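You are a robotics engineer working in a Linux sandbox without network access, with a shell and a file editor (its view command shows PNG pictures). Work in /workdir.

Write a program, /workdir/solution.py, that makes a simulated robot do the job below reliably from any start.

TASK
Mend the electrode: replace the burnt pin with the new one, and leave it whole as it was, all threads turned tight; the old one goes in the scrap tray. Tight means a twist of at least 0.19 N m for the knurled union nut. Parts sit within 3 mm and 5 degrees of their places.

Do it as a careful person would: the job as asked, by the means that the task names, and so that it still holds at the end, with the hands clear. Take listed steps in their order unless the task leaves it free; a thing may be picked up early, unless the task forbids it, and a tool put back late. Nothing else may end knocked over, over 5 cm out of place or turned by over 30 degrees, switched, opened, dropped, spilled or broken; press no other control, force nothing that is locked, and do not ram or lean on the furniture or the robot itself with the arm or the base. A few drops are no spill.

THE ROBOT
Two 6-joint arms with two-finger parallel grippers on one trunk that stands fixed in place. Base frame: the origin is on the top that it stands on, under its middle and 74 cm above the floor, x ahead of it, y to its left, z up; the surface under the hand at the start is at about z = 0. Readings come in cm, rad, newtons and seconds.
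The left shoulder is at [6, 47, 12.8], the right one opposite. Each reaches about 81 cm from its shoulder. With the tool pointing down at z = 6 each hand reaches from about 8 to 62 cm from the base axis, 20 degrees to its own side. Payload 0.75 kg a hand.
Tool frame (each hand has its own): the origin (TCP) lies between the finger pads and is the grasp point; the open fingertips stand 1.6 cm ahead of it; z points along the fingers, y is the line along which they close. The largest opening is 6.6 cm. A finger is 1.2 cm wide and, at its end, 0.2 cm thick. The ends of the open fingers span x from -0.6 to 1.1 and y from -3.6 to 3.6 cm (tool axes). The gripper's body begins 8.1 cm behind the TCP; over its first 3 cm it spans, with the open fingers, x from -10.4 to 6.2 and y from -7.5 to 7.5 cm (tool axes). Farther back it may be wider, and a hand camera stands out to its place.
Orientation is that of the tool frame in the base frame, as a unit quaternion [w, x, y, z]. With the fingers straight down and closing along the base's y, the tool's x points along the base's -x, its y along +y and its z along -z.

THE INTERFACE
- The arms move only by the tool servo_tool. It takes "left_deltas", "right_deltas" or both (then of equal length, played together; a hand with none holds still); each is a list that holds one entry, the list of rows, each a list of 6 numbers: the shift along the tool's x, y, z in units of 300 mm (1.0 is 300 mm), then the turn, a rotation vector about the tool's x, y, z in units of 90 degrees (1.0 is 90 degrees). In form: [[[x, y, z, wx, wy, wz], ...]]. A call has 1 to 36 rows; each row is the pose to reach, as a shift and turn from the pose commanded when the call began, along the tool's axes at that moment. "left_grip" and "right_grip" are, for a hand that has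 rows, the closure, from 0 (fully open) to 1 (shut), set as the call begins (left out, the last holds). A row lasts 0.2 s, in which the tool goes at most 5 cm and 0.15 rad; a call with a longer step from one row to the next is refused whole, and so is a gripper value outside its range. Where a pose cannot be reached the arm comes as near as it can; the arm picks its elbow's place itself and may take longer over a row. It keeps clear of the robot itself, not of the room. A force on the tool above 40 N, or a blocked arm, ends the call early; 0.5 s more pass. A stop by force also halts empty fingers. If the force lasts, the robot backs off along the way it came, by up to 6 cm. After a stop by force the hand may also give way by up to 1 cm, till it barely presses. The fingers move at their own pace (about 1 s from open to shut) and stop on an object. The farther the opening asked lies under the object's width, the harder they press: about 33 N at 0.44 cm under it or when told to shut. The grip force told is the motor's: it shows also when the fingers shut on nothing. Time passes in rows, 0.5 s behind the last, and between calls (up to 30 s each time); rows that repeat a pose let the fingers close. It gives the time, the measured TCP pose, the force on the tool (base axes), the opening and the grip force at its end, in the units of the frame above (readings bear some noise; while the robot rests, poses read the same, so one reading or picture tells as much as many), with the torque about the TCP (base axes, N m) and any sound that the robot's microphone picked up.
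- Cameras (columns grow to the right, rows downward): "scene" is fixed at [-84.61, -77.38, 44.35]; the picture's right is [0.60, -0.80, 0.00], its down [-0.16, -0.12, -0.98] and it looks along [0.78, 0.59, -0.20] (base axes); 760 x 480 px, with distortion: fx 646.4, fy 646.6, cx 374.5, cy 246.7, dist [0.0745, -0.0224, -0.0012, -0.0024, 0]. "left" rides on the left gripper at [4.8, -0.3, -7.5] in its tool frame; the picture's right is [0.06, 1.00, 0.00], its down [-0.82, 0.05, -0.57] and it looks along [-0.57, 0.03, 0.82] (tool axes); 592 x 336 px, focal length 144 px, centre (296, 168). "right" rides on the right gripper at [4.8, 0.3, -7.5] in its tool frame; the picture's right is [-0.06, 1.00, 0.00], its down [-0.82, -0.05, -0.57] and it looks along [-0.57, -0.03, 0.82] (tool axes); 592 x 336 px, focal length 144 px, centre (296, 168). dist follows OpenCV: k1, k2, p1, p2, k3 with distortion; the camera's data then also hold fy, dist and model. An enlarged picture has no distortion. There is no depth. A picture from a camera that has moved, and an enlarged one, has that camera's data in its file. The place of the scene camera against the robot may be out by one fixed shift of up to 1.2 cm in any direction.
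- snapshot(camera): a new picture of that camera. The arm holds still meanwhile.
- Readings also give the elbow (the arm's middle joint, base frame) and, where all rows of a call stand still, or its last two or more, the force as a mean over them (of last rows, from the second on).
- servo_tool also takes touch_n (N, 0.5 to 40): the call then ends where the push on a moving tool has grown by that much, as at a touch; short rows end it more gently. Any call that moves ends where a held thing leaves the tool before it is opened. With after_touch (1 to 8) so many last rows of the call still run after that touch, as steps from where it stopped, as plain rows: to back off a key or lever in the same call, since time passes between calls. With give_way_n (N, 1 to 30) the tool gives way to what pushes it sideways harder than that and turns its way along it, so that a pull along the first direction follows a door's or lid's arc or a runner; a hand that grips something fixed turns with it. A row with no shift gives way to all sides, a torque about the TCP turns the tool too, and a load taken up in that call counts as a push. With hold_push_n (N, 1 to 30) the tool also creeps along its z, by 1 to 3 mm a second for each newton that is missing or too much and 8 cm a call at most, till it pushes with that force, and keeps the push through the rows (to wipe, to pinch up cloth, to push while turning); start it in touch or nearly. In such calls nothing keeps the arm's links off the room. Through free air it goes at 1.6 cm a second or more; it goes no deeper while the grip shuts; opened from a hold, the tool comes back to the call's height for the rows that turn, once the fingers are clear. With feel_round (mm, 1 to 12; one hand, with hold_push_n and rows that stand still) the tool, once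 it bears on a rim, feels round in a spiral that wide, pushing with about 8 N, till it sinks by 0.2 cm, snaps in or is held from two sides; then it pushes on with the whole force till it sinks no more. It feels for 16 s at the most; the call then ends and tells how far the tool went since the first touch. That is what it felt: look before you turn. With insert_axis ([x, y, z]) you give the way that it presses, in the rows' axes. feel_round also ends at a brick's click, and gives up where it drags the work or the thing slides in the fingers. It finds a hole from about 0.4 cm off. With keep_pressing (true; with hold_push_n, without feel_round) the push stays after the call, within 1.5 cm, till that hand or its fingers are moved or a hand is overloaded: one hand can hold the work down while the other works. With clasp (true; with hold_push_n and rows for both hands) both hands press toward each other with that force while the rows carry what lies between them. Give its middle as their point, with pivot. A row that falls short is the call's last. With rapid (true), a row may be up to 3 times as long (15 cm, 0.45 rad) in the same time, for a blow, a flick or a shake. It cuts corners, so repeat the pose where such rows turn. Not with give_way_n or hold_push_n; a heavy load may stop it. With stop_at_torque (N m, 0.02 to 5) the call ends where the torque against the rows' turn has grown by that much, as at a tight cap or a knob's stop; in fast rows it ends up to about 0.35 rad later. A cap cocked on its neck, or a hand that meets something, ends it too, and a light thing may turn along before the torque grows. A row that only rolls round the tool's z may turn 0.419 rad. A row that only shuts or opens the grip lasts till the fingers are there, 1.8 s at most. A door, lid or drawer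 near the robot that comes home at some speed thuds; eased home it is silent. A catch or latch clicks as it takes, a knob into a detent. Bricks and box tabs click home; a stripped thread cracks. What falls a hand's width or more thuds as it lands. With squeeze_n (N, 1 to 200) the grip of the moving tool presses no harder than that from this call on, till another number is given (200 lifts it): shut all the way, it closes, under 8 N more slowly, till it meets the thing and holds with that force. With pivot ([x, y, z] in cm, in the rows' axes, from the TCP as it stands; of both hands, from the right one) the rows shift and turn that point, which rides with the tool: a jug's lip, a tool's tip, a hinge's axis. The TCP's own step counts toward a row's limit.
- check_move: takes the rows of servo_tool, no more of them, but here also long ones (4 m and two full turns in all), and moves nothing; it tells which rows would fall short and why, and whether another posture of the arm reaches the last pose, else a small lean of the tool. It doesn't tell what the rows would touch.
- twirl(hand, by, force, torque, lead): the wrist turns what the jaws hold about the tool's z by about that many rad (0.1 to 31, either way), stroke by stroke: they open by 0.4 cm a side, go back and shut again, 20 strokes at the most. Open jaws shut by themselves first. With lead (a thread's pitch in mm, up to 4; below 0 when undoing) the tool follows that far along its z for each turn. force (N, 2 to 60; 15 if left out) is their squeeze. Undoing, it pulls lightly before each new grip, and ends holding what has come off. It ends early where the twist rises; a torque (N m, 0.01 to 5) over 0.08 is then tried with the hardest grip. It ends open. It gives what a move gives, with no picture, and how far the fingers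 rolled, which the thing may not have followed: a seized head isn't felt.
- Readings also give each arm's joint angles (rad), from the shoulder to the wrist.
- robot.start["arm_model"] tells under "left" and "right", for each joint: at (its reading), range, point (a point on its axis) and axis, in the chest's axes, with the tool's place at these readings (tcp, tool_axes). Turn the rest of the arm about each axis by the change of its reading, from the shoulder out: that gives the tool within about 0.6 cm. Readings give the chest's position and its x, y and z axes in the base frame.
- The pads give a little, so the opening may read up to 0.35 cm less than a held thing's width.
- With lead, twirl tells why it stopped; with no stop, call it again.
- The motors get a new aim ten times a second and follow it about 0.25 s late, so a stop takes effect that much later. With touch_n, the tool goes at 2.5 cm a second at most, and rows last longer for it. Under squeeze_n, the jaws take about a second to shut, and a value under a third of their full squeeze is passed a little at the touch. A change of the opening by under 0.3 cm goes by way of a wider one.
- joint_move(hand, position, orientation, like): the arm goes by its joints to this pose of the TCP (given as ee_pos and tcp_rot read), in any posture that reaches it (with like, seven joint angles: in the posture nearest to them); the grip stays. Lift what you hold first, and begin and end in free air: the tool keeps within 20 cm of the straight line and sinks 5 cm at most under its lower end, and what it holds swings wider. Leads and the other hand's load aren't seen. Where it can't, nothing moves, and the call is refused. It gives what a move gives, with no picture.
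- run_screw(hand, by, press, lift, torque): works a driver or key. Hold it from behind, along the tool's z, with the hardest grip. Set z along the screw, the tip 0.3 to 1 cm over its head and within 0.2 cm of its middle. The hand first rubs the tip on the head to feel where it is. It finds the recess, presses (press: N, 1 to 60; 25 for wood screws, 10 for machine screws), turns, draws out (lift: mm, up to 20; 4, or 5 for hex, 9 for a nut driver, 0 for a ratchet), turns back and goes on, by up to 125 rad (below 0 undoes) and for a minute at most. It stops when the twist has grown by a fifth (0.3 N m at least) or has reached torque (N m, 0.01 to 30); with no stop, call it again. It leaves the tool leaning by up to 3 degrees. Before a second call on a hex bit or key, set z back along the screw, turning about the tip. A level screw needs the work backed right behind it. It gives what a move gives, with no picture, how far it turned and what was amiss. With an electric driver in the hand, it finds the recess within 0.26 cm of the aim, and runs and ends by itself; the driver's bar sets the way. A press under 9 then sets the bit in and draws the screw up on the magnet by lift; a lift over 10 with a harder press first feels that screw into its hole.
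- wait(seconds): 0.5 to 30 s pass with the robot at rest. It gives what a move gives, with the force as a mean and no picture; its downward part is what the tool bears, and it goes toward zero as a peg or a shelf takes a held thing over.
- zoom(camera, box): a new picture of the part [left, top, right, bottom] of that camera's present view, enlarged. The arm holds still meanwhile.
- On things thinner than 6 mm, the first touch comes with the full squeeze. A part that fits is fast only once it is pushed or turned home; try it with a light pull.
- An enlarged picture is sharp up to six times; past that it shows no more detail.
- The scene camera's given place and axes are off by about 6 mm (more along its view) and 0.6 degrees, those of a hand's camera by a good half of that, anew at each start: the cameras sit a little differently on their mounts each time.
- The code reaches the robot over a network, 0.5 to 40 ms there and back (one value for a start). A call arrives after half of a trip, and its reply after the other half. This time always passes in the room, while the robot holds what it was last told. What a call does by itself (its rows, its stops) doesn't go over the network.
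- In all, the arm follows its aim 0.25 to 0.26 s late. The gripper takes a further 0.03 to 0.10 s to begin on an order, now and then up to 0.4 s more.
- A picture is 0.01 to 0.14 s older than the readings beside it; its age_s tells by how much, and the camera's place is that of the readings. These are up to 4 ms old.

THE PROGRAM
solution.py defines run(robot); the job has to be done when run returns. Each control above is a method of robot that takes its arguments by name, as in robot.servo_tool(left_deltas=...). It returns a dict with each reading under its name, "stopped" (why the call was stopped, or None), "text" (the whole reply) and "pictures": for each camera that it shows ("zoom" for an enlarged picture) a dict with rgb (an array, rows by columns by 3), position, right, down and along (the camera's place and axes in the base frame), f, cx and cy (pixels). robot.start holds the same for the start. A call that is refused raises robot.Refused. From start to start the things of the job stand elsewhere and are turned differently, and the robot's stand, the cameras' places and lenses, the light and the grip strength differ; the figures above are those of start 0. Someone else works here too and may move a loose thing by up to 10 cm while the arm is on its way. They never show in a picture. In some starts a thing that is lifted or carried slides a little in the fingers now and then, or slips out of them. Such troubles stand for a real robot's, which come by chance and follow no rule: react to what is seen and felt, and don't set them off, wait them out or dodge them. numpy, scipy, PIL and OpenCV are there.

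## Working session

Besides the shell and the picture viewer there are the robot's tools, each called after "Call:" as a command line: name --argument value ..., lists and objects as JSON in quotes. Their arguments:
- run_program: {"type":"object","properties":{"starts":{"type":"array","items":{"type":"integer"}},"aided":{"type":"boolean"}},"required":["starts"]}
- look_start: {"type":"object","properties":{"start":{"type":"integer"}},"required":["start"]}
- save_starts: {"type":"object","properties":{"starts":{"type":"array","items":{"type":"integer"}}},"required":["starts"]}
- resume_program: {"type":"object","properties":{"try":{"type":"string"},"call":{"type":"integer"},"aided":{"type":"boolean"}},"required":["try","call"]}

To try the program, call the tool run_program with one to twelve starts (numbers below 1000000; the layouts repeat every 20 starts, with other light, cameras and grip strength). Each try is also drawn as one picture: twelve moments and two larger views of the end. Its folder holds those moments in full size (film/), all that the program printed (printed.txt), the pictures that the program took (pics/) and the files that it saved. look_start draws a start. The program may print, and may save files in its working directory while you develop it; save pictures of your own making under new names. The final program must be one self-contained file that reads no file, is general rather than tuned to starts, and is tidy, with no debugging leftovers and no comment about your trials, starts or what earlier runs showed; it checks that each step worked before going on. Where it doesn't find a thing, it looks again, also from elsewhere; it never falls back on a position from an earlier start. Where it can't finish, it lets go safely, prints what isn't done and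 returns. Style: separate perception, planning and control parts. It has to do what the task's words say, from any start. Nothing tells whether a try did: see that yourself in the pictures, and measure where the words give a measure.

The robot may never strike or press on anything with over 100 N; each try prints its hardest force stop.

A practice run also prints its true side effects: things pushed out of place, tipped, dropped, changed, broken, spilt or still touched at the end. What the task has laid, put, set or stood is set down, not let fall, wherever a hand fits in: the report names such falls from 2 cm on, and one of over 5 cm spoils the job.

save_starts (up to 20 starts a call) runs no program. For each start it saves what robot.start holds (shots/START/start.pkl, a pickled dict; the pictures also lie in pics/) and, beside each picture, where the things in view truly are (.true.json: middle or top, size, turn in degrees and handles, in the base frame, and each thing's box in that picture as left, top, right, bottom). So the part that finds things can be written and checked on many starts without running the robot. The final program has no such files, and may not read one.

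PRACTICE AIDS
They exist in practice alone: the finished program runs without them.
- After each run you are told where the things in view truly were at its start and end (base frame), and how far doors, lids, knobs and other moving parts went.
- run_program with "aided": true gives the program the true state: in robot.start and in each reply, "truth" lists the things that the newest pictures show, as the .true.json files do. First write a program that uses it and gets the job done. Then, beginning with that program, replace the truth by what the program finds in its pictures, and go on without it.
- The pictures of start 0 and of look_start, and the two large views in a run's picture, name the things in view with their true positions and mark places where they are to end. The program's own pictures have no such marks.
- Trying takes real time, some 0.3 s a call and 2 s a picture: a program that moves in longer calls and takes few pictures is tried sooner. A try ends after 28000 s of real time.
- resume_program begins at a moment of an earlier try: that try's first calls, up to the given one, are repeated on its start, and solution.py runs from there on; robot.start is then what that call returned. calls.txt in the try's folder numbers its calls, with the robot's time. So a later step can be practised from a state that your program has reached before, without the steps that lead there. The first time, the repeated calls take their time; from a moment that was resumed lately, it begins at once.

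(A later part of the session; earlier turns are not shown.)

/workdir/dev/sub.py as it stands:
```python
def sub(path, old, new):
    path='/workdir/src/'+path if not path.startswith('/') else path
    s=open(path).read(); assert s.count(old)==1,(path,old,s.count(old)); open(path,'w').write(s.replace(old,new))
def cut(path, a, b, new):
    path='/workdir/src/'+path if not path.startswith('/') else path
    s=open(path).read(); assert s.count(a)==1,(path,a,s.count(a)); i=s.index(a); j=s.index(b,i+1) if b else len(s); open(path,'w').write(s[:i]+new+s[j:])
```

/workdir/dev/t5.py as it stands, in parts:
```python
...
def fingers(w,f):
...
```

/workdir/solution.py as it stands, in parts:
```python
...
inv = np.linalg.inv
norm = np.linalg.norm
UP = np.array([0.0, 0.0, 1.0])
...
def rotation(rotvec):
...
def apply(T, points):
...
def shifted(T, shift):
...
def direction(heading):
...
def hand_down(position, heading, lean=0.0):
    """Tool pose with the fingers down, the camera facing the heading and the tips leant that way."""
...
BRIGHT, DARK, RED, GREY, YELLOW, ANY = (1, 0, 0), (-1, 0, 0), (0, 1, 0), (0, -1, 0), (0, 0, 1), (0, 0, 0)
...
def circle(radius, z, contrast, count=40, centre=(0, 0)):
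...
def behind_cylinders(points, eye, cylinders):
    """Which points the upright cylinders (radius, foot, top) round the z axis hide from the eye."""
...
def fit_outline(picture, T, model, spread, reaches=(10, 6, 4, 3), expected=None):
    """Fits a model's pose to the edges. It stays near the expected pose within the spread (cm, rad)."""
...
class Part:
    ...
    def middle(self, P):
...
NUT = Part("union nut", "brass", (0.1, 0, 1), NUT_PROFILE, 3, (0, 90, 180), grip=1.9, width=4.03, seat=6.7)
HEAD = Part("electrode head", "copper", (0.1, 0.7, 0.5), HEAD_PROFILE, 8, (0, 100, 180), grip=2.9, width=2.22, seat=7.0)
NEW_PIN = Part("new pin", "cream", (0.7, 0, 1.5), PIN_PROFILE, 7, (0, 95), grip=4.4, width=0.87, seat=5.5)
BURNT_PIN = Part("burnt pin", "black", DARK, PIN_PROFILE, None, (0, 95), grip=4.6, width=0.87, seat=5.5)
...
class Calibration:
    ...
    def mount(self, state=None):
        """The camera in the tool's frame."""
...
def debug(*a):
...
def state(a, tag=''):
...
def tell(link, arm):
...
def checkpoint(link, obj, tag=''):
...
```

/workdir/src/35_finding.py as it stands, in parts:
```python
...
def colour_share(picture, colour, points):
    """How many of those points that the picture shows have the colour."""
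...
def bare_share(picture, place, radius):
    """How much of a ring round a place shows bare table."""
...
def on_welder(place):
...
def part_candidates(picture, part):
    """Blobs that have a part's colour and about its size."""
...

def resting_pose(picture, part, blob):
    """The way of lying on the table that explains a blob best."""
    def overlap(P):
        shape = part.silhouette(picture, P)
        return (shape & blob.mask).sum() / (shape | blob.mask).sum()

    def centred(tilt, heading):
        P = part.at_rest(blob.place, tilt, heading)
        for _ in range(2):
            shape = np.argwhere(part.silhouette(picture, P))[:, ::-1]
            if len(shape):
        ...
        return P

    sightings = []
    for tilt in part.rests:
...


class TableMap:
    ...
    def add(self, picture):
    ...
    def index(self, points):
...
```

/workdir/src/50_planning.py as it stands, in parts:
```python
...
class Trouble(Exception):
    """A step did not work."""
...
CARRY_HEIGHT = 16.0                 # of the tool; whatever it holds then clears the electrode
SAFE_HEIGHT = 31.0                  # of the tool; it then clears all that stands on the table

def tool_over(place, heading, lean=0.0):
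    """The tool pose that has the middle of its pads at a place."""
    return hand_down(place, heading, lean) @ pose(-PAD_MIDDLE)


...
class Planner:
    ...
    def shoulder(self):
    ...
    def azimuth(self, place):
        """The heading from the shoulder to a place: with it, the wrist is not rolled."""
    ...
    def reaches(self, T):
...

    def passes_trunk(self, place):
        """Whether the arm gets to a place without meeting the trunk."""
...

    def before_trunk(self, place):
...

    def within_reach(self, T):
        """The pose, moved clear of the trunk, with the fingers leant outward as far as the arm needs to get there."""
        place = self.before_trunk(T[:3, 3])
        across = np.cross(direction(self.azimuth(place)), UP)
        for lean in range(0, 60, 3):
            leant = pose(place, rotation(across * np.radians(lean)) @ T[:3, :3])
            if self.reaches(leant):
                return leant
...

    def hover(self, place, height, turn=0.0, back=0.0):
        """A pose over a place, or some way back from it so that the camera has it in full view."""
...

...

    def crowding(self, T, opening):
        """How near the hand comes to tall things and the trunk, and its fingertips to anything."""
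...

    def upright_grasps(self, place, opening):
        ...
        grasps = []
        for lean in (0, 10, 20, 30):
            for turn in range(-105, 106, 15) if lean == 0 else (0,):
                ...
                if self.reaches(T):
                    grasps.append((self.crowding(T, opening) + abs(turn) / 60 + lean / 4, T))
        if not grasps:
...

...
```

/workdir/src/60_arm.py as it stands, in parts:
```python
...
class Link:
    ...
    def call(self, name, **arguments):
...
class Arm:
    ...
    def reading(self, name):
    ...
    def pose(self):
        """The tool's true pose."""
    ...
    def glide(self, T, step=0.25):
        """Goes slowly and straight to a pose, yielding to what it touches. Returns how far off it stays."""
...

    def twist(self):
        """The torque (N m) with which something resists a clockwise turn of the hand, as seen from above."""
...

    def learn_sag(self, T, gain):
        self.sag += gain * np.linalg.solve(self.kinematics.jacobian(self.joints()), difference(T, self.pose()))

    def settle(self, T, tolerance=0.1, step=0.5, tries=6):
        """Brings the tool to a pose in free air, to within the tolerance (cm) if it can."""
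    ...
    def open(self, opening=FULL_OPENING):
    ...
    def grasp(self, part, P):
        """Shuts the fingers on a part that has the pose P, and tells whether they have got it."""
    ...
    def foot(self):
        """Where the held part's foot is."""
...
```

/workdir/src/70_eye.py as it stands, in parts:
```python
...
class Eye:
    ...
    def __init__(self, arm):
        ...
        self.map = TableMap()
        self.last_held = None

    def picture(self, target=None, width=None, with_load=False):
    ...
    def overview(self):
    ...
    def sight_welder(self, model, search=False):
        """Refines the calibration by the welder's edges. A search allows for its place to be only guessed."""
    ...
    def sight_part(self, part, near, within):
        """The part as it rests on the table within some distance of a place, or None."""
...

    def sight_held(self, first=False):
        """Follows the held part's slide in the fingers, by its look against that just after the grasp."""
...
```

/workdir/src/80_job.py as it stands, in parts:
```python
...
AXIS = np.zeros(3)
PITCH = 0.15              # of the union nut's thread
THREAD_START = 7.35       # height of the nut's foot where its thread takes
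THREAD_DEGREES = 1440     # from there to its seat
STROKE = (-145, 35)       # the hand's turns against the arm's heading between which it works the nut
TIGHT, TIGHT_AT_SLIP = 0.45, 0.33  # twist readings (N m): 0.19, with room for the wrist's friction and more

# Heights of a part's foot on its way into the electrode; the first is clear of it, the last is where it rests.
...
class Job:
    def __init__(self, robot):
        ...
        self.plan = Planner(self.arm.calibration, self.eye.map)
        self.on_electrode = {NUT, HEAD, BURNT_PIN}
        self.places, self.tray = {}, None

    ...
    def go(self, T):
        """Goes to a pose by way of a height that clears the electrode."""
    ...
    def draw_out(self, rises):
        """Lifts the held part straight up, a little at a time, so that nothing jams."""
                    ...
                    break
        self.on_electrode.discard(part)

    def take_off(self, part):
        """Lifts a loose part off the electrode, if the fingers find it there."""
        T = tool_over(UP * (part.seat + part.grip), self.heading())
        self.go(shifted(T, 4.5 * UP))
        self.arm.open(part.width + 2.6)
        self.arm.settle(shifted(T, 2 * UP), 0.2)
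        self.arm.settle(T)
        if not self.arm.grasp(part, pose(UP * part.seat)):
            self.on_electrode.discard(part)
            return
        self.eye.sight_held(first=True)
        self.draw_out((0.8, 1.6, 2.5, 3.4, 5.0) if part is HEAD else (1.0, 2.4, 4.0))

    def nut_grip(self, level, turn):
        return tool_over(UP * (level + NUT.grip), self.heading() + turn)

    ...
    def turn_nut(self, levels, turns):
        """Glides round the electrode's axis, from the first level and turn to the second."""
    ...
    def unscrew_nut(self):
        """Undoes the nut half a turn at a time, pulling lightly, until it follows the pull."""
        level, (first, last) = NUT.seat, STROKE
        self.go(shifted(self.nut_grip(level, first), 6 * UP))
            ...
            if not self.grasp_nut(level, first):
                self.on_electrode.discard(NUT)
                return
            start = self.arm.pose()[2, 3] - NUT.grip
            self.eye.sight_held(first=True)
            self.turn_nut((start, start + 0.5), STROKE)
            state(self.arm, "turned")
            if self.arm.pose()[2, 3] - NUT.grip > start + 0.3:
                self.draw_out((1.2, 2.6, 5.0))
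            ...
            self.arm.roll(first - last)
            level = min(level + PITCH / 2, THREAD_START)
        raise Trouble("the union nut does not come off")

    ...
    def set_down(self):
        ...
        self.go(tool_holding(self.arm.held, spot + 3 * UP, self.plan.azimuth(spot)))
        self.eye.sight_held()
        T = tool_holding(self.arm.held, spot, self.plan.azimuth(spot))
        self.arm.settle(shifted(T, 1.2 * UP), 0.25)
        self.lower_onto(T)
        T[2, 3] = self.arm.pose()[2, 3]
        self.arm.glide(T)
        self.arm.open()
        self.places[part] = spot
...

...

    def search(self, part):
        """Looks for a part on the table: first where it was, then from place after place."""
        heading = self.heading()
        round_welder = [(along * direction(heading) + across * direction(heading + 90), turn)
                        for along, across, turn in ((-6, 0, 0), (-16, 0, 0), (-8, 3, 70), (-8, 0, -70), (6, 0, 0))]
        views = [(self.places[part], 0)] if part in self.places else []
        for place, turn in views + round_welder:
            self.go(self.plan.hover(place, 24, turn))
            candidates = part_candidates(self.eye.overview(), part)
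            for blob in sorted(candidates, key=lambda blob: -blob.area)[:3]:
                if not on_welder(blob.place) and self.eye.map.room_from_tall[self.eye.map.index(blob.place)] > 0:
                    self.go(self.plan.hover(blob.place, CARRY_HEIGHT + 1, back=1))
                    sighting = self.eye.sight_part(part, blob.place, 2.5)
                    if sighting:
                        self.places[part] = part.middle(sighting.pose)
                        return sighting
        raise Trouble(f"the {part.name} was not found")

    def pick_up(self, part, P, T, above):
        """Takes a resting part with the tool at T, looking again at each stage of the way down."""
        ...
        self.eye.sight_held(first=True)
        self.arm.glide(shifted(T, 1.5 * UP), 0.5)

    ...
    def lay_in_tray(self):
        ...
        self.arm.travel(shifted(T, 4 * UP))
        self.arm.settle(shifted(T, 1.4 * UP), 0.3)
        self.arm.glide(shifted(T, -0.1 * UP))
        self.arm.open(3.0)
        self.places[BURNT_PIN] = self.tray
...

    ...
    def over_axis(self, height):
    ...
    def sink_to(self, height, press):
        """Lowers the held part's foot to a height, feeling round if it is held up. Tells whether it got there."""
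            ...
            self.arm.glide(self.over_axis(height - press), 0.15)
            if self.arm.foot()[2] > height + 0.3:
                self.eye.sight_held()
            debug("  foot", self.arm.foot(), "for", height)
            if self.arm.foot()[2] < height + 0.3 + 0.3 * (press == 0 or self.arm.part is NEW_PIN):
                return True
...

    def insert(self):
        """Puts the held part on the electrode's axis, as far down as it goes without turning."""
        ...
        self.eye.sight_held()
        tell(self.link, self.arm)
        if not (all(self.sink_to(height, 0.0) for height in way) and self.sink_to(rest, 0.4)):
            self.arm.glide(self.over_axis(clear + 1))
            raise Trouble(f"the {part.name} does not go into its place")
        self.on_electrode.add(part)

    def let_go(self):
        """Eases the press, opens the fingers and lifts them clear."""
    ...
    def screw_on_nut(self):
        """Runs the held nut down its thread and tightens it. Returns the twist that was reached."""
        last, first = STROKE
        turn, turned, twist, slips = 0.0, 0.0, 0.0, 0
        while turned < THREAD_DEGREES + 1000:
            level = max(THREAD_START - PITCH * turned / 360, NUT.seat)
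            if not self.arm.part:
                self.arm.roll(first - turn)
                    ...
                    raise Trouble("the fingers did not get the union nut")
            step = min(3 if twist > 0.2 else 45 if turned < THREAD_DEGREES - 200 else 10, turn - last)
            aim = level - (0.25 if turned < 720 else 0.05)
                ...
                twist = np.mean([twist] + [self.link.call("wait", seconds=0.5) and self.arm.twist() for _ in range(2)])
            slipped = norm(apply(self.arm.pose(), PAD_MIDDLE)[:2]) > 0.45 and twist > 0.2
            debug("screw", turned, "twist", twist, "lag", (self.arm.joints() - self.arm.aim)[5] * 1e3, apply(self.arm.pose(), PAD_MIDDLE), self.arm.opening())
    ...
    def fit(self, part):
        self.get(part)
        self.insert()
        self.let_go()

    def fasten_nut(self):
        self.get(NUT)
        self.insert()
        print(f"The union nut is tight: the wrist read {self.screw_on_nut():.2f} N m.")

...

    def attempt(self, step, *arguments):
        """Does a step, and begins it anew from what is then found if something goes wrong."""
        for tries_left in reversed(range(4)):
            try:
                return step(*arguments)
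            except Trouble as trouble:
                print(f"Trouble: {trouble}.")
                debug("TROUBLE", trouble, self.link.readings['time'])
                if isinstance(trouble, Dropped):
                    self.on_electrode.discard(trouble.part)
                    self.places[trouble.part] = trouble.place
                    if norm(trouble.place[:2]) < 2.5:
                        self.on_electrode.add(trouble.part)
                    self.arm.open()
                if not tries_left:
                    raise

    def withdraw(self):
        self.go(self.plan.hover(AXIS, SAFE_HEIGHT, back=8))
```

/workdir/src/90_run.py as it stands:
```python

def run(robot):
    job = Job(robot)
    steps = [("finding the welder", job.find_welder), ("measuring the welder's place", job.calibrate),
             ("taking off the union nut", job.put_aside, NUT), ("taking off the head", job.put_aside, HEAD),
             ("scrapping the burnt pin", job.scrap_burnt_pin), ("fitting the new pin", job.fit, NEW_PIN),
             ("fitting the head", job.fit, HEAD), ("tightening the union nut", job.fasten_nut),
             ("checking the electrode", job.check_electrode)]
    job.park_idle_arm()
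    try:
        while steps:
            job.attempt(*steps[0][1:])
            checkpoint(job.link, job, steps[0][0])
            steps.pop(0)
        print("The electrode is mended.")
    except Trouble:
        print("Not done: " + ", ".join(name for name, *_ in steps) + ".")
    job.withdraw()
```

```bash
cd /workdir && cat > /tmp/e.py <<'E'
exec(open('/workdir/dev/sub.py').read())
# planning
cut('50_planning.py','    def within_reach(self, T):','    def hover(','''    def within_reach(self, T):
        """The pose, moved clear of the trunk, with the fingers leant as far as the arm needs to get there."""
        place = self.before_trunk(T[:3, 3])
        across = np.cross(direction(self.azimuth(place)), UP)
        return self.first_reached(pose(place, rotation(across * np.radians(lean)) @ T[:3, :3]) for lean in LEANS)

''')
sub('50_planning.py','''    def passes_trunk(self''','''    def first_reached(self, poses):
        for T in poses:
            if self.reaches(T):
                return T
        raise Trouble("a place is out of the arm's reach")

    def passes_trunk(self''')
cut('50_planning.py','''        for lean in range(0, 60, 3):
            T = hand_down(place''','    def crowding','''        return self.first_reached(hand_down(place, self.azimuth(place), lean) @ pose(-point) for lean in LEANS)

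''')
sub('50_planning.py','''

def tool_over(''','''LEANS = sorted(range(-30, 60, 3), key=abs)  # of the fingers, away from the shoulder


def tool_over(''')
sub('50_planning.py','''        for lean in (0, 10, 20, 30):''','''        for lean in LEANS[:21]:''')
sub('50_planning.py','abs(turn) / 60 + lean / 4','abs(turn) / 60 + abs(lean) / 4')
# eye
sub('70_eye.py','''        self.last_held = None
''','')
cut('70_eye.py','    def sight_held(',None,'''    def sight_held(self):
        """Follows the held part's slide in the fingers."""
        arm, part = self.arm, self.arm.part
        picture = self.picture(apply(arm.pose() @ arm.held, UP * part.height * 0.6), 5.8, with_load=True)
        arm.held = shifted(arm.held, slide_in_fingers(picture, part, inv(self.calibration.mount()), arm.held))

    def sight_seated(self, part):
        """The height of a part's foot on the electrode, or None if it does not show there."""
        return height_on_axis(self.picture(UP * (part.seat + part.height), 8), part)
''')
sub('35_finding.py','''def resting_pose(''','''def slide_in_fingers(picture, part, tool, held):
    """How far a held part has clearly slid, in the tool's frame; tool is that frame in the camera's."""
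    def fit(slide):
        return fit_outline(picture, tool @ shifted(held, slide), part.outline, [0.06] * 3 + [0.02] * 3, (8, 5, 3))

    slides = [(0, 0, z) for z in np.arange(0.2, 1.7, 0.15)] + [(x, 0, 0) for x in (-0.6, -0.45, -0.3, 0.3, 0.45, 0.6)]
    share, slide = max((fit(slide).share * (0.85 if slide[0] else 1), slide) for slide in slides)
    debug("held", part.name, fit((0, 0, 0)).share, share, np.array(slide))
    return np.array(slide) * (fit((0, 0, 0)).share < 0.75 * share)


def height_on_axis(picture, part):
    """The height of the foot of a part that sits upright on the electrode, or None."""
    beneath = [(1.5, 4.0, 7.5)] + [(0.5, 7.5, 11.2)] * (part in (HEAD, NUT)) + [(1.2, 7.5, 9.7)] * (part is NUT)

    def fit(height):
        def outline(eye):
            rows = part.outline(eye)
            return rows[~behind_cylinders(rows[:, :3] + height * UP, eye + height * UP, beneath)]
        return fit_outline(picture, inv(picture.camera) @ pose(height * UP), outline, (0.03, 0.03, 0.1, 0.01, 0.01, 0.01), (6, 4, 3))

    best = max((fit(part.seat + rise) for rise in np.arange(-0.2, 2.5, 0.2)), key=lambda fit: fit.share)
    debug("seated", part.name, (picture.camera @ best.T)[:3, 3], best.share)
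    return (picture.camera @ best.T)[2, 3] if best.share > 0.45 else None


def resting_pose(''')
# arm
cut('60_arm.py','    def twist(self):','    def learn_sag','''    def twist(self, samples=1):
        """The torque (N m) with which something resists a clockwise turn of the hand, as seen from above."""
        torques = [self.reading("torque")[2]]
        while len(torques) < samples:
            self.link.call("wait", seconds=0.5)
            torques.append(self.reading("torque")[2])
        return np.mean(torques)

''')
# job
J='80_job.py'
sub(J,'''        self.on_electrode = {NUT, HEAD, BURNT_PIN}
''','''        self.on_electrode = {part: part.seat for part in (NUT, HEAD, BURNT_PIN)}  # with the heights of their feet
''')
sub(J,'''                    break
        self.on_electrode.discard(part)
''','''                    break
        del self.on_electrode[part]
''')
cut(J,'        T = tool_over(UP * (part.seat + part.grip), self.heading())','    def nut_grip','''        level = self.on_electrode[part]
        T = tool_over(UP * (level + part.grip), self.heading())
        self.go(shifted(T, 4.5 * UP))
        self.arm.open(part.width + 2.6)
        self.arm.settle(shifted(T, 2 * UP), 0.2)
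        self.arm.settle(T)
        if self.arm.grasp(part, pose(UP * level)):
            self.draw_out((0.8, 1.6, 2.5, 3.4, 5.0) if part is HEAD else (1.0, 2.4, 4.0))
        else:
            del self.on_electrode[part]

''')
sub(J,'level, (first, last) = NUT.seat, STROKE','level, (first, last) = self.on_electrode[NUT], STROKE')
sub(J,'''                self.on_electrode.discard(NUT)
''','''                del self.on_electrode[NUT]
''')
sub(J,'''            self.eye.sight_held(first=True)
            self.turn_nut''','''            self.turn_nut''')
sub(J,'''            state(self.arm, "turned")
''','')
sub(J,'level = min(level + PITCH / 2, THREAD_START)','level = self.on_electrode[NUT] = min(level + PITCH / 2, THREAD_START)')
sub(J,'''        self.eye.sight_held(first=True)
        self.arm.glide(shifted(T, 1.5 * UP), 0.5)''','''        self.arm.glide(shifted(T, 1.5 * UP), 0.5)''')
sub(J,'''        self.arm.settle(shifted(T, 1.4 * UP), 0.3)
''','''        self.arm.settle(shifted(T, 1.4 * UP), 0.3)
        debug("floor", colour_share(self.eye.picture(), "red", circle(3.0, 0.4, ANY, 60, self.tray)[:, :3]))
''')
sub(J,'''        self.arm.settle(shifted(T, 1.2 * UP), 0.25)
''','''        debug("bare", bare_share(self.eye.picture(), spot, 2.8))
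        self.arm.settle(shifted(T, 1.2 * UP), 0.25)
''')
sub(J,'''            if self.arm.foot()[2] > height + 0.3:
                self.eye.sight_held()
''','')
sub(J,'''self.arm.foot()[2] < height + 0.3 + 0.3 * (press == 0 or self.arm.part is NEW_PIN):''','''self.arm.foot()[2] < height + (0.6 if press == 0 else 1.3 if self.arm.part is NEW_PIN else 0.3):''')
sub(J,'''        self.eye.sight_held()
        tell(self.link, self.arm)
        if not (all(self.sink_to(height, 0.0) for height in way) and self.sink_to(rest, 0.4)):
            self.arm.glide(self.over_axis(clear + 1))
            raise Trouble(f"the {part.name} does not go into its place")
        self.on_electrode.add(part)
''','''        tell(self.link, self.arm)
        sunk = all(self.sink_to(height, 0.0) for height in way) and self.sink_to(rest, 0.4)
        if not sunk and self.arm.foot()[2] > rest + 1.2:
            self.arm.glide(self.over_axis(clear + 1))
            raise Trouble(f"the {part.name} does not go into its place")
        self.on_electrode[part] = rest
''')
sub(J,'''        self.arm.open(part.width + 2.6)
        self.arm.glide(shifted(T, 4.5 * UP), 0.5)
''','''        self.arm.open(part.width + 2.6)
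        self.arm.glide(shifted(T, 4.5 * UP), 0.5)

    def check_seat(self, part):
        """Looks whether a part sits as low on the electrode as it should."""
        self.arm.open()
        self.go(self.plan.hover(AXIS, 15, back=2.5))
        self.eye.sight_welder(assembled_outline if part is NUT else welder_outline)
        height = self.eye.sight_seated(part)
''')
sub(J,'''        turn, turned, twist, slips = 0.0, 0.0, 0.0, 0
''','''        turn, turned, twists, slips = 0.0, 0.0, [0.0], 0
''')
sub(J,'''            level = max(THREAD_START - PITCH * turned / 360, NUT.seat)
''','''            level = self.on_electrode[NUT] = max(THREAD_START - PITCH * turned / 360, NUT.seat)
''')
cut(J,'            step = min(3 if twist > 0.2','            slipped = ','''            step = min(3 if max(twists[-8:]) > SNUG else 45 if turned < THREAD_DEGREES - 200 else 10, turn - last)
            aim = level - (0.25 if turned < 720 else 0.05)
            self.turn_nut((aim, aim), (turn, turn - step))
            turn, turned, twist = turn - step, turned + step, self.arm.twist(3 if self.arm.twist() > SNUG else 1)
            twists.append(twist)
''')
sub(J,'> 0.45 and twist > 0.2','> 0.45 and twist > SNUG')
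sub(J,'''TIGHT, TIGHT_AT_SLIP = 0.45, 0.33  # twist readings (N m): 0.19, with room for the wrist's friction and more
''','''SNUG = 0.2                # twist reading (N m) that stands out from the wrist's own friction
TIGHT, TIGHT_AT_SLIP = 0.45, 0.33  # twist readings: the 0.19 N m asked for, that friction, and a margin
''')
sub(J,'''        self.insert()
        self.let_go()
''','''        self.insert()
        self.let_go()
        self.check_seat(part)
''')
cut(J,'''        print(f"The union nut is tight''','    def attempt','''        twist = self.screw_on_nut()
        self.check_seat(NUT)
        print(f"The union nut is tight: the wrist read {twist:.2f} N m.")

''')
cut(J,'''                if isinstance(trouble, Dropped):''',None,'''                if isinstance(trouble, Dropped):
                    self.note_drop(trouble.part, trouble.place)
                if isinstance(trouble, Dropped) or self.arm.part in self.on_electrode:
                    self.arm.open()
                if not tries_left:
                    raise

    def note_drop(self, part, place):
        self.places[part] = place
        if norm(place[:2]) < 2.5:
            self.on_electrode.setdefault(part, THREAD_START if part is NUT else part.seat)
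        else:
            self.on_electrode.pop(part, None)

    def withdraw(self):
        """Sets down what the hand still holds, and takes the hand well clear."""
        if self.arm.part:
            self.set_down()
        self.go(self.plan.within_reach(pose(np.r_[self.arm.pose()[:2, 3], SAFE_HEIGHT], self.arm.pose()[:3, :3])))
''')
open('/workdir/src/90_run.py','w').write('''

def run(robot):
    job = Job(robot)
    steps = [("parking the idle arm", job.park_idle_arm), ("finding the welder", job.find_welder),
             ("measuring the welder's place", job.calibrate), ("taking off the union nut", job.put_aside, NUT),
             ("taking off the head", job.put_aside, HEAD), ("scrapping the burnt pin", job.scrap_burnt_pin),
             ("fitting the new pin", job.fit, NEW_PIN), ("fitting the head", job.fit, HEAD),
             ("tightening the union nut", job.fasten_nut)]
    while steps and job.attempt(*steps[0][1:]):
        checkpoint(job.link, job, steps[0][0])
        steps.pop(0)
    if not job.attempt(job.withdraw):
        steps.append(("taking the hand clear",))
    print("Not done: " + ", ".join(name for name, *_ in steps) + "." if steps else "The electrode is mended.")
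''')
cut(J,'    def attempt(self','    def note_drop','''    def attempt(self, step, *arguments):
        """Does a step, beginning it anew from what is then found if something goes wrong. Tells whether it worked."""
        trouble = None
        for _ in range(5):
            try:
                if isinstance(trouble, Dropped) or self.arm.part in self.on_electrode:
                    self.arm.open()
                step(*arguments)
                return True
            except Trouble as caught:
                trouble = caught
                print(f"Trouble: {trouble}.")
                debug("TROUBLE", trouble, self.link.readings['time'])
                if isinstance(trouble, Dropped):
                    self.note_drop(trouble.part, trouble.place)
        return False

''')
cut(J,'    def search(self, part):','    def pick_up','''    def search(self, part):
        """Looks for a part on the table: first where it was, then from place after place."""
        heading = self.heading()
        round_welder = [(along * direction(heading) + across * direction(heading + 90), turn)
                        for along, across, turn in ((-6, 0, 0), (-16, 0, 0), (-8, 3, 70), (-8, 0, -70), (6, 0, 0))]
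        views = [(self.places[part], 0)] if part in self.places else []
        for place, turn in views + round_welder:
            self.go(self.plan.hover(place, 24, turn))
            candidates = part_candidates(self.eye.overview(), part)
            for blob in sorted(candidates, key=lambda blob: -blob.area)[:3]:
                if self.plan.approachable(blob.place) and not on_welder(blob.place):
                    self.go(self.plan.hover(blob.place, CARRY_HEIGHT + 1, back=1))
                    sighting = self.eye.sight_part(part, blob.place, 2.5)
                    if sighting:
                        self.places[part] = part.middle(sighting.pose)
                        return sighting
        raise Trouble(f"the {part.name} was not found")

''')
sub('50_planning.py','''    def crowding(self''','''    def approachable(self, place):
        """Whether a place lies within the arm's range, and not in a tall thing."""
        return 8 < norm((place - self.shoulder())[:2]) < 68 and self.map.room_from_tall[self.map.index(place)] > 0

    def crowding(self''')
E
python3 /tmp/e.py && dev/build.sh && grep -n "discard\|first=True\|last_held" solution.py
```

```text
(no output)
```

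Call:
run_program --starts '[83,81,82,84,85,86,87,88,89,90]' --aided true

```text
start 83: the program ran to its end; ended at 754 s after 347 calls; force stops 0; side effects: none; picture: runs/020_start83/film.png
truly, at the start (base frame, cm): new pin middle [8.2, -33.5, 2.9], turned -41.0 degrees; electrode head middle [8.0, -10.0, 8.4], turned -90.0 degrees; knurled union nut middle [8.0, -10.0, 7.7], turned -90.0 degrees; burnt pin middle [8.0, -10.0, 8.4], turned -90.0 degrees; pin stand middle [7.5, -26.5, 1.0], turned -90.0 degrees
truly, at the end (base frame, cm): new pin middle [8.0, -10.0, 8.4], turned -36.0 degrees; electrode head middle [8.0, -10.0, 8.4], turned -19.0 degrees; knurled union nut middle [8.0, -10.0, 7.7], turned 42.0 degrees; burnt pin middle [8.3, 10.0, 1.1], turned 11.0 degrees; scrap tray top [8.5, 12.5, 0.4], turned -87.0 degrees; pin stand middle [7.5, -26.5, 1.0], turned -90.0 degrees; scrap tray middle [8.5, 12.5, 1.5], turned -87.0 degrees; leaflet middle [42.8, 0.2, 13.3], turned -91.0 degrees
The union nut is tight: the wrist read 0.85 N m.
The electrode is mended.

start 81: the program ran to its end; ended at 807 s after 382 calls; force stops 0; side effects: none; picture: runs/020_start81/film.png
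truly, at the start (base frame, cm): new pin middle [22.1, -18.8, 2.9], turned 74.0 degrees; electrode head middle [13.0, -5.0, 8.4], turned -90.0 degrees; knurled union nut middle [13.0, -5.0, 7.7], turned -90.0 degrees; burnt pin middle [13.0, -5.0, 8.4], turned -90.0 degrees; scrap tray top [13.5, 17.5, 0.4], turned -87.0 degrees; leaflet middle [45.1, 1.0, 13.3], turned -92.0 degrees; scrap tray middle [13.5, 17.5, 1.5], turned -87.0 degrees; pin stand middle [12.5, -21.5, 1.0], turned -90.0 degrees
truly, at the end (base frame, cm): new pin middle [13.0, -5.0, 8.4], turned 93.0 degrees; electrode head middle [13.0, -5.0, 8.4], turned -65.0 degrees; knurled union nut middle [13.0, -5.0, 7.7], turned 36.0 degrees; burnt pin middle [13.1, 15.2, 1.1], turned 15.0 degrees; scrap tray top [13.5, 17.5, 0.4], turned -87.0 degrees; pin stand middle [12.5, -21.5, 1.0], turned -90.0 degrees; scrap tray middle [13.5, 17.5, 1.5], turned -87.0 degrees; leaflet middle [45.1, 1.0, 13.3], turned -92.0 degrees
Trouble: the union nut is no longer where it was.
The union nut is tight: the wrist read 0.50 N m.
The electrode is mended.

start 82: the program ran to its end; ended at 455 s after 224 calls; force stops 0; side effects: none; picture: runs/020_start82/film.png
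truly, at the start (base frame, cm): new pin middle [22.8, -8.3, 2.9], turned 165.0 degrees; electrode head middle [13.0, -10.0, 8.4], turned -90.0 degrees; knurled union nut middle [13.0, -10.0, 7.7], turned -90.0 degrees; burnt pin middle [13.0, -10.0, 8.4], turned -90.0 degrees; leaflet middle [40.8, -8.4, 13.3], turned -91.0 degrees; pin stand middle [12.5, -26.5, 1.0], turned -90.0 degrees
truly, at the end (base frame, cm): new pin middle [13.0, -10.0, 8.4], turned 178.0 degrees; electrode head middle [2.9, -23.1, 1.3], turned -60.0 degrees; knurled union nut middle [3.9, -13.6, 1.0], turned 76.0 degrees; burnt pin middle [14.0, 10.4, 1.1], turned 24.0 degrees; scrap tray top [13.5, 12.5, 0.4], turned -87.0 degrees; pin stand middle [12.5, -26.5, 1.0], turned -90.0 degrees
Trouble: the electrode head slipped out of the fingers.
Trouble: the electrode head lies on its side.
Trouble: the electrode head lies on its side.
Trouble: the electrode head lies on its side.
Trouble: the electrode head lies on its side.
Not done: fitting the head, tightening the union nut.

start 84: the program ran to its end; ended at 785 s after 367 calls; force stops 0; side effects: none; picture: runs/020_start84/film.png
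truly, at the start (base frame, cm): new pin middle [3.9, -26.7, 2.9], turned -141.0 degrees; electrode head middle [13.0, -10.0, 8.4], turned -90.0 degrees; knurled union nut middle [13.0, -10.0, 7.7], turned -90.0 degrees; burnt pin middle [13.0, -10.0, 8.4], turned -90.0 degrees; scrap tray top [13.5, 12.5, 0.4], turned -87.0 degrees; pin stand middle [12.5, -26.5, 1.0], turned -90.0 degrees; leaflet middle [44.4, -7.1, 13.3], turned -69.0 degrees
truly, at the end (base frame, cm): new pin middle [13.0, -10.0, 8.4], turned -156.0 degrees; electrode head middle [13.0, -10.0, 8.4], turned -39.0 degrees; knurled union nut middle [13.0, -10.0, 7.7], turned 116.0 degrees; burnt pin middle [13.2, 10.3, 1.1], turned 15.0 degrees; scrap tray top [13.5, 12.5, 0.4], turned -87.0 degrees; pin stand middle [12.5, -26.5, 1.0], turned -90.0 degrees; leaflet middle [44.4, -7.1, 13.3], turned -69.0 degrees; scrap tray middle [13.5, 12.5, 1.5], turned -87.0 degrees
Trouble: the union nut is no longer where it was.
Trouble: the union nut is no longer where it was.
The union nut is tight: the wrist read 0.59 N m.
The electrode is mended.

start 85: the program ran to its end; ended at 761 s after 355 calls; force stops 0; side effects: none; picture: runs/020_start85/film.png
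truly, at the start (base frame, cm): new pin middle [1.6, -22.3, 2.9], turned -176.0 degrees; electrode head middle [8.0, -10.0, 8.4], turned -90.0 degrees; knurled union nut middle [8.0, -10.0, 7.7], turned -90.0 degrees; burnt pin middle [8.0, -10.0, 8.4], turned -90.0 degrees; leaflet middle [38.1, -13.9, 13.3], turned -107.0 degrees; pin stand middle [7.5, -26.5, 1.0], turned -90.0 degrees
truly, at the end (base frame, cm): new pin middle [8.0, -10.0, 8.4], turned 172.0 degrees; electrode head middle [8.0, -10.0, 8.4], turned -36.0 degrees; knurled union nut middle [8.0, -10.0, 7.7], turned 43.0 degrees; burnt pin middle [7.8, 10.2, 1.1], turned 5.0 degrees; scrap tray top [8.5, 12.5, 0.4], turned -87.0 degrees; pin stand middle [7.5, -26.5, 1.0], turned -90.0 degrees; leaflet middle [38.1, -13.9, 13.3], turned -107.0 degrees; scrap tray middle [8.5, 12.5, 1.5], turned -87.0 degrees
The union nut is tight: the wrist read 0.45 N m.
The electrode is mended.

start 86: the program ran to its end; ended at 815 s after 387 calls; force stops 0; side effects: none; picture: runs/020_start86/film.png
truly, at the start (base frame, cm): new pin middle [21.6, -22.5, 2.9], turned -117.0 degrees; electrode head middle [13.0, -10.0, 8.4], turned -90.0 degrees; knurled union nut middle [13.0, -10.0, 7.7], turned -90.0 degrees; burnt pin middle [13.0, -10.0, 8.4], turned -90.0 degrees; scrap tray top [13.5, 12.5, 0.4], turned -87.0 degrees; leaflet middle [40.9, -10.7, 13.3], turned -84.0 degrees; pin stand middle [12.5, -26.5, 1.0], turned -90.0 degrees
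truly, at the end (base frame, cm): new pin middle [13.0, -10.0, 8.4], turned -93.0 degrees; electrode head middle [13.0, -10.0, 8.4], turned -64.0 degrees; knurled union nut middle [13.0, -10.0, 7.7], turned 69.0 degrees; burnt pin middle [13.0, 9.9, 1.1], turned 0.0 degrees; scrap tray top [13.5, 12.5, 0.4], turned -87.0 degrees; pin stand middle [12.5, -26.5, 1.0], turned -90.0 degrees; leaflet middle [40.9, -10.7, 13.3], turned -84.0 degrees; scrap tray middle [13.5, 12.5, 1.5], turned -87.0 degrees
Trouble: the union nut slipped out of the fingers.
Trouble: the electrode head slipped out of the fingers.
The union nut is tight: the wrist read 0.48 N m.
The electrode is mended.

start 87: the program ran to its end; ended at 781 s after 365 calls; force stops 0; side effects: none; picture: runs/020_start87/film.png
truly, at the start (base frame, cm): new pin middle [17.3, -19.6, 2.9], turned 48.0 degrees; electrode head middle [13.0, 0.0, 8.4], turned -90.0 degrees; knurled union nut middle [13.0, 0.0, 7.7], turned -90.0 degrees; burnt pin middle [13.0, 0.0, 8.4], turned -90.0 degrees; scrap tray top [13.5, 22.5, 0.4], turned -87.0 degrees; leaflet middle [37.9, -1.8, 13.3], turned -71.0 degrees; scrap tray middle [13.5, 22.5, 1.5], turned -87.0 degrees; pin stand middle [12.5, -16.5, 1.0], turned -90.0 degrees
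truly, at the end (base frame, cm): new pin middle [13.0, 0.0, 8.4], turned 62.0 degrees; electrode head middle [13.0, 0.0, 8.4], turned -33.0 degrees; knurled union nut middle [13.0, 0.0, 7.7], turned 37.0 degrees; burnt pin middle [13.0, 20.6, 1.1], turned -1.0 degrees; scrap tray top [13.5, 22.5, 0.4], turned -87.0 degrees; leaflet middle [37.9, -1.8, 13.3], turned -71.0 degrees; pin stand middle [12.5, -16.5, 1.0], turned -90.0 degrees; scrap tray middle [13.5, 22.5, 1.5], turned -87.0 degrees
The union nut is tight: the wrist read 0.66 N m.
The electrode is mended.

start 88: the program ran to its end; ended at 765 s after 358 calls; force stops 0; side effects: none; picture: runs/020_start88/film.png
truly, at the start (base frame, cm): new pin middle [11.5, -4.1, 2.9], turned 36.0 degrees; electrode head middle [23.0, -10.0, 8.4], turned -90.0 degrees; knurled union nut middle [23.0, -10.0, 7.7], turned -90.0 degrees; burnt pin middle [23.0, -10.0, 8.4], turned -90.0 degrees; scrap tray top [23.5, 12.5, 0.4], turned -87.0 degrees; leaflet middle [48.9, -14.7, 13.3], turned -105.0 degrees; scrap tray middle [23.5, 12.5, 1.5], turned -87.0 degrees; pin stand middle [22.5, -26.5, 1.0], turned -90.0 degrees
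truly, at the end (base frame, cm): new pin middle [23.0, -10.0, 8.4], turned 18.0 degrees; electrode head middle [23.0, -10.0, 8.4], turned -18.0 degrees; knurled union nut middle [23.0, -10.0, 7.7], turned 50.0 degrees; burnt pin middle [22.8, 10.4, 1.1], turned -12.0 degrees; scrap tray top [23.5, 12.5, 0.4], turned -87.0 degrees; pin stand middle [22.5, -26.5, 1.0], turned -90.0 degrees; leaflet middle [48.9, -14.7, 13.3], turned -105.0 degrees; scrap tray middle [23.5, 12.5, 1.5], turned -87.0 degrees
The union nut is tight: the wrist read 0.79 N m.
The electrode is mended.

start 89: the program ran to its end; ended at 759 s after 347 calls; force stops 0; side effects: none; picture: runs/020_start89/film.png
truly, at the start (base frame, cm): new pin middle [7.5, -16.7, 2.9], turned -116.0 degrees; electrode head middle [23.0, -10.0, 8.4], turned -90.0 degrees; knurled union nut middle [23.0, -10.0, 7.7], turned -90.0 degrees; burnt pin middle [23.0, -10.0, 8.4], turned -90.0 degrees; scrap tray top [23.5, 12.5, 0.4], turned -87.0 degrees; scrap tray middle [23.5, 12.5, 1.5], turned -87.0 degrees; pin stand middle [22.5, -26.5, 1.0], turned -90.0 degrees; leaflet middle [56.0, -1.8, 13.3], turned -91.0 degrees
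truly, at the end (base frame, cm): new pin middle [23.0, -10.0, 8.4], turned -142.0 degrees; electrode head middle [23.0, -10.0, 8.4], turned -43.0 degrees; knurled union nut middle [23.0, -10.0, 7.7], turned 53.0 degrees; burnt pin middle [22.1, 10.6, 1.1], turned -16.0 degrees; scrap tray top [23.5, 12.5, 0.4], turned -87.0 degrees; pin stand middle [22.5, -26.5, 1.0], turned -90.0 degrees; scrap tray middle [23.5, 12.5, 1.5], turned -87.0 degrees; leaflet middle [56.0, -1.8, 13.3], turned -91.0 degrees
Trouble: the electrode head is no longer where it was.
The union nut is tight: the wrist read 0.46 N m.
The electrode is mended.

start 90: the program ran to its end; ended at 786 s after 365 calls; force stops 0; side effects: none; picture: runs/020_start90/film.png
truly, at the start (base frame, cm): new pin middle [24.4, -2.4, 2.9], turned -67.0 degrees; electrode head middle [18.0, -10.0, 8.4], turned -90.0 degrees; knurled union nut middle [18.0, -10.0, 7.7], turned -90.0 degrees; burnt pin middle [18.0, -10.0, 8.4], turned -90.0 degrees; scrap tray top [18.5, 12.5, 0.4], turned -87.0 degrees; leaflet middle [44.2, -3.2, 13.3], turned -105.0 degrees; scrap tray middle [18.5, 12.5, 1.5], turned -87.0 degrees; pin stand middle [17.5, -26.5, 1.0], turned -90.0 degrees
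truly, at the end (base frame, cm): new pin middle [18.0, -10.0, 8.4], turned -62.0 degrees; electrode head middle [18.0, -10.0, 8.4], turned -72.0 degrees; knurled union nut middle [18.0, -10.0, 7.7], turned 106.0 degrees; burnt pin middle [18.7, 10.3, 1.1], turned 150.0 degrees; scrap tray top [18.5, 12.5, 0.4], turned -87.0 degrees; pin stand middle [17.5, -26.5, 1.0], turned -90.0 degrees; leaflet middle [44.2, -3.2, 13.3], turned -105.0 degrees; scrap tray middle [18.5, 12.5, 1.5], turned -87.0 degrees
Trouble: the union nut slipped out of the fingers.
The union nut is tight: the wrist read 0.64 N m.
The electrode is mended.
```

```bash
cd /workdir; for s in 82 86 90; do echo "== $s"; grep -B7 -A6 "TROUBLE.*slipped" runs/020_start$s/out.txt | cut -c1-260; done; for s in 83 88 87; do echo "== $s"; grep "^screw" runs/020_start$s/out.txt | tail -12; done
```

```text
== 82
glide [ -8.51 -10.39   2.9 ] miss [-0.08  0.04 -0.02] [0.19 0.22 0.02]
  sag [-1.26 12.02  8.68  4.91 -0.61 -5.92]
  pic 40 call 202
follow electrode head [ -8.54 -10.47   0.03] 0.856 0.92
shut 2.24
glide [ -8.54 -10.26   4.4 ] miss [-0.04 -0.17 -0.1 ] [-0.49 -0.03 -0.37]
   [205 servo_tool] stopped in row 7 (right hand): the held thing left the tool; the commanded pose is now the measured one | stopped in row 7 (right hand): the held thing left the tool; the commanded pose is now the measured one
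TROUBLE the electrode head slipped out of the fingers 436.6
  pic 41 call 209
  pic 42 call 211
   rests [(0, 0.54), (100, 0.97), (180, 0.54)]
sight electrode head (array([ -9.56, -11.78,   1.59]), 100, np.float64(0.97))
TROUBLE the electrode head lies on its side 442.8
  pic 43 call 213
== 86
glide [-0.2   0.11 10.95] miss [ 0.   -0.   -0.22] [-0.   -0.    0.23]
glide [-0.2   0.11 12.35] miss [ 0.04  0.02 -0.12] [-0.   -0.03 -0.15]
glide [-0.2   0.11 14.75] miss [ 0.06 -0.17 -0.06] [-0.42 -0.05 -0.12]
  pic 13 call 86
spot [ -7.5 -11.5   0. ]
  pic 14 call 88
   [90 servo_tool] stopped in row 7 (right hand): the held thing left the tool; the commanded pose is now the measured one | heard: thud / stopped in row 7 (right hand): the held thing left the tool; the commanded pose is now the measured one
TROUBLE the union nut slipped out of the fingers 226.7
  pic 15 call 94
  pic 16 call 96
  pic 17 call 98
   rests [(0, 0.9), (90, 0.47), (180, 0.81)]
sight union nut (array([-7.42, -8.6 ,  0.01]), 0, np.float64(0.9))
glide [-7.43 -8.4   4.75] miss [-0.04  0.78  1.28] [ 1.89 -0.28  0.03]
--
glide [ 9.45 -4.81  2.9 ] miss [-0.05  0.04  0.21] [ 0.47  0.17 -0.12]
  sag [ 0.12  4.2   1.12  8.17  6.98 -5.03]
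  pic 45 call 212
follow electrode head [ 9.35 -4.99 -0.07] 0.842 0.933
shut 2.29
glide [ 9.44 -4.81  4.4 ] miss [ 0.    0.11 -0.2 ] [ 0.   -0.01 -0.05]
   [215 servo_tool] stopped in row 7 (right hand): the held thing left the tool; the commanded pose is now the measured one | stopped in row 7 (right hand): the held thing left the tool; the commanded pose is now the measured one
TROUBLE the electrode head slipped out of the fingers 445.9
  pic 46 call 219
  pic 47 call 221
   rests [(0, 0.86), (100, 0.56), (180, 0.73)]
sight electrode head (array([ 9.64, -5.61, -0.01]), 0, np.float64(0.86))
glide [ 9.73 -5.43  5.5 ] miss [ 0.19  0.05 -0.11] [ 0.1  -0.62 -0.13]
  sag [ 0.58  5.19  2.03  2.62  1.84 -0.46]
== 90
glide [-9.39 -1.46  1.9 ] miss [0.03 0.05 0.03] [ 0.25 -0.13 -0.09]
  sag [ 0.95 13.21  8.91  0.57 -1.89  0.84]
  pic 45 call 225
follow union nut [-9.41 -1.67 -0.05] 0.829 0.819
shut 4.01
glide [-9.4  -1.47  3.4 ] miss [-0.05 -0.22 -0.33] [-0.47  0.24  0.02]
   [228 servo_tool] stopped in row 8 (right hand): the held thing left the tool; the commanded pose is now the measured one | stopped in row 8 (right hand): the held thing left the tool; the commanded pose is now the measured one
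TROUBLE the union nut slipped out of the fingers 481.2
  pic 46 call 232
  pic 47 call 234
   rests [(0, 0.89), (90, 0.46), (180, 0.8)]
sight union nut (array([-7.95, -1.78, -0.  ]), 0, np.float64(0.89))
glide [-7.8  -1.66  4.75] miss [0.08 0.43 0.77] [ 1.2  -0.28  0.01]
glide [-7.8  -1.66  4.75] miss [-0.01  0.01  0.1 ] [ 0.03 -0.09  0.03]
== 83
screw 1360.0 twist 0.01 lag -3.564 [-0.12  0.06  8.67] 3.99
screw 1370.0 twist 0.04 lag -1.364 [-0.1   0.08  8.66] 3.99
screw 1380.0 twist -0.02 lag -0.332 [-0.09  0.1   8.66] 3.99
screw 1390.0 twist 0.07 lag -2.454 [-0.08  0.11  8.65] 3.99
screw 1400.0 twist 0.05 lag -3.714 [-0.08  0.15  8.65] 3.99
screw 1405.0 twist 0.05 lag -5.388 [-0.08  0.15  8.65] 3.99
screw 1415.0 twist 0.0 lag -1.488 [ 0.01 -0.01  8.71] 3.99
screw 1425.0 twist 0.16 lag -11.064 [ 0.03 -0.01  8.72] 3.99
screw 1435.0 twist 0.397 lag -16.598 [0.01 0.   8.71] 3.99
screw 1438.0 twist 0.373 lag -16.654 [ 0.01 -0.01  8.71] 3.99
screw 1441.0 twist 0.413 lag -12.709 [ 0.01 -0.    8.71] 3.99
screw 1444.0 twist 0.847 lag -29.765 [0.01 0.03 8.71] 4.03
== 88
screw 1360.0 twist 0.11 lag 0.769 [-0.05  0.08  8.59] 3.99
screw 1370.0 twist 0.0 lag 4.016 [-0.05  0.08  8.59] 3.99
screw 1380.0 twist 0.06 lag 2.1 [-0.05  0.08  8.6 ] 3.99
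screw 1390.0 twist 0.01 lag 1.031 [-0.05  0.08  8.59] 3.99
screw 1400.0 twist -0.05 lag -3.174 [-0.03  0.07  8.59] 3.99
screw 1405.0 twist -0.02 lag 0.178 [-0.03  0.06  8.59] 3.99
screw 1415.0 twist 0.17 lag -1.187 [-0.04  0.11  8.8 ] 3.99
screw 1425.0 twist 0.18 lag -3.813 [-0.01  0.09  8.77] 3.99
screw 1435.0 twist 0.297 lag -8.39 [-0.    0.09  8.77] 3.99
screw 1438.0 twist 0.197 lag -11.459 [-0.01  0.09  8.77] 3.99
screw 1441.0 twist 0.447 lag -13.526 [-0.    0.1   8.78] 3.99
screw 1444.0 twist 0.79 lag -30.593 [-0.02  0.06  8.77] 4.03
== 87
screw 1405.0 twist 0.01 lag -4.271 [ 0.02 -0.1   8.63] 4.09
screw 1415.0 twist 0.12 lag -9.13 [-0.07  0.11  8.72] 4.09
screw 1425.0 twist 0.02 lag -2.899 [-0.05  0.1   8.7 ] 4.09
screw 1435.0 twist -0.01 lag -0.632 [-0.03  0.1   8.7 ] 4.09
screw 1445.0 twist 0.2 lag -9.355 [-0.01  0.09  8.69] 4.06
screw 1455.0 twist 0.36 lag -11.092 [0.04 0.14 8.69] 4.0
screw 1458.0 twist 0.19 lag -14.219 [0.03 0.15 8.69] 4.0
screw 1461.0 twist 0.2 lag -13.35 [0.04 0.14 8.69] 4.0
screw 1464.0 twist 0.197 lag -13.486 [0.05 0.15 8.69] 4.0
screw 1467.0 twist 0.41 lag -14.626 [0.04 0.16 8.7 ] 4.0
screw 1470.0 twist 0.397 lag -14.773 [0.06 0.15 8.68] 4.0
screw 1473.0 twist 0.657 lag -24.926 [0.08 0.16 8.68] 4.0
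```

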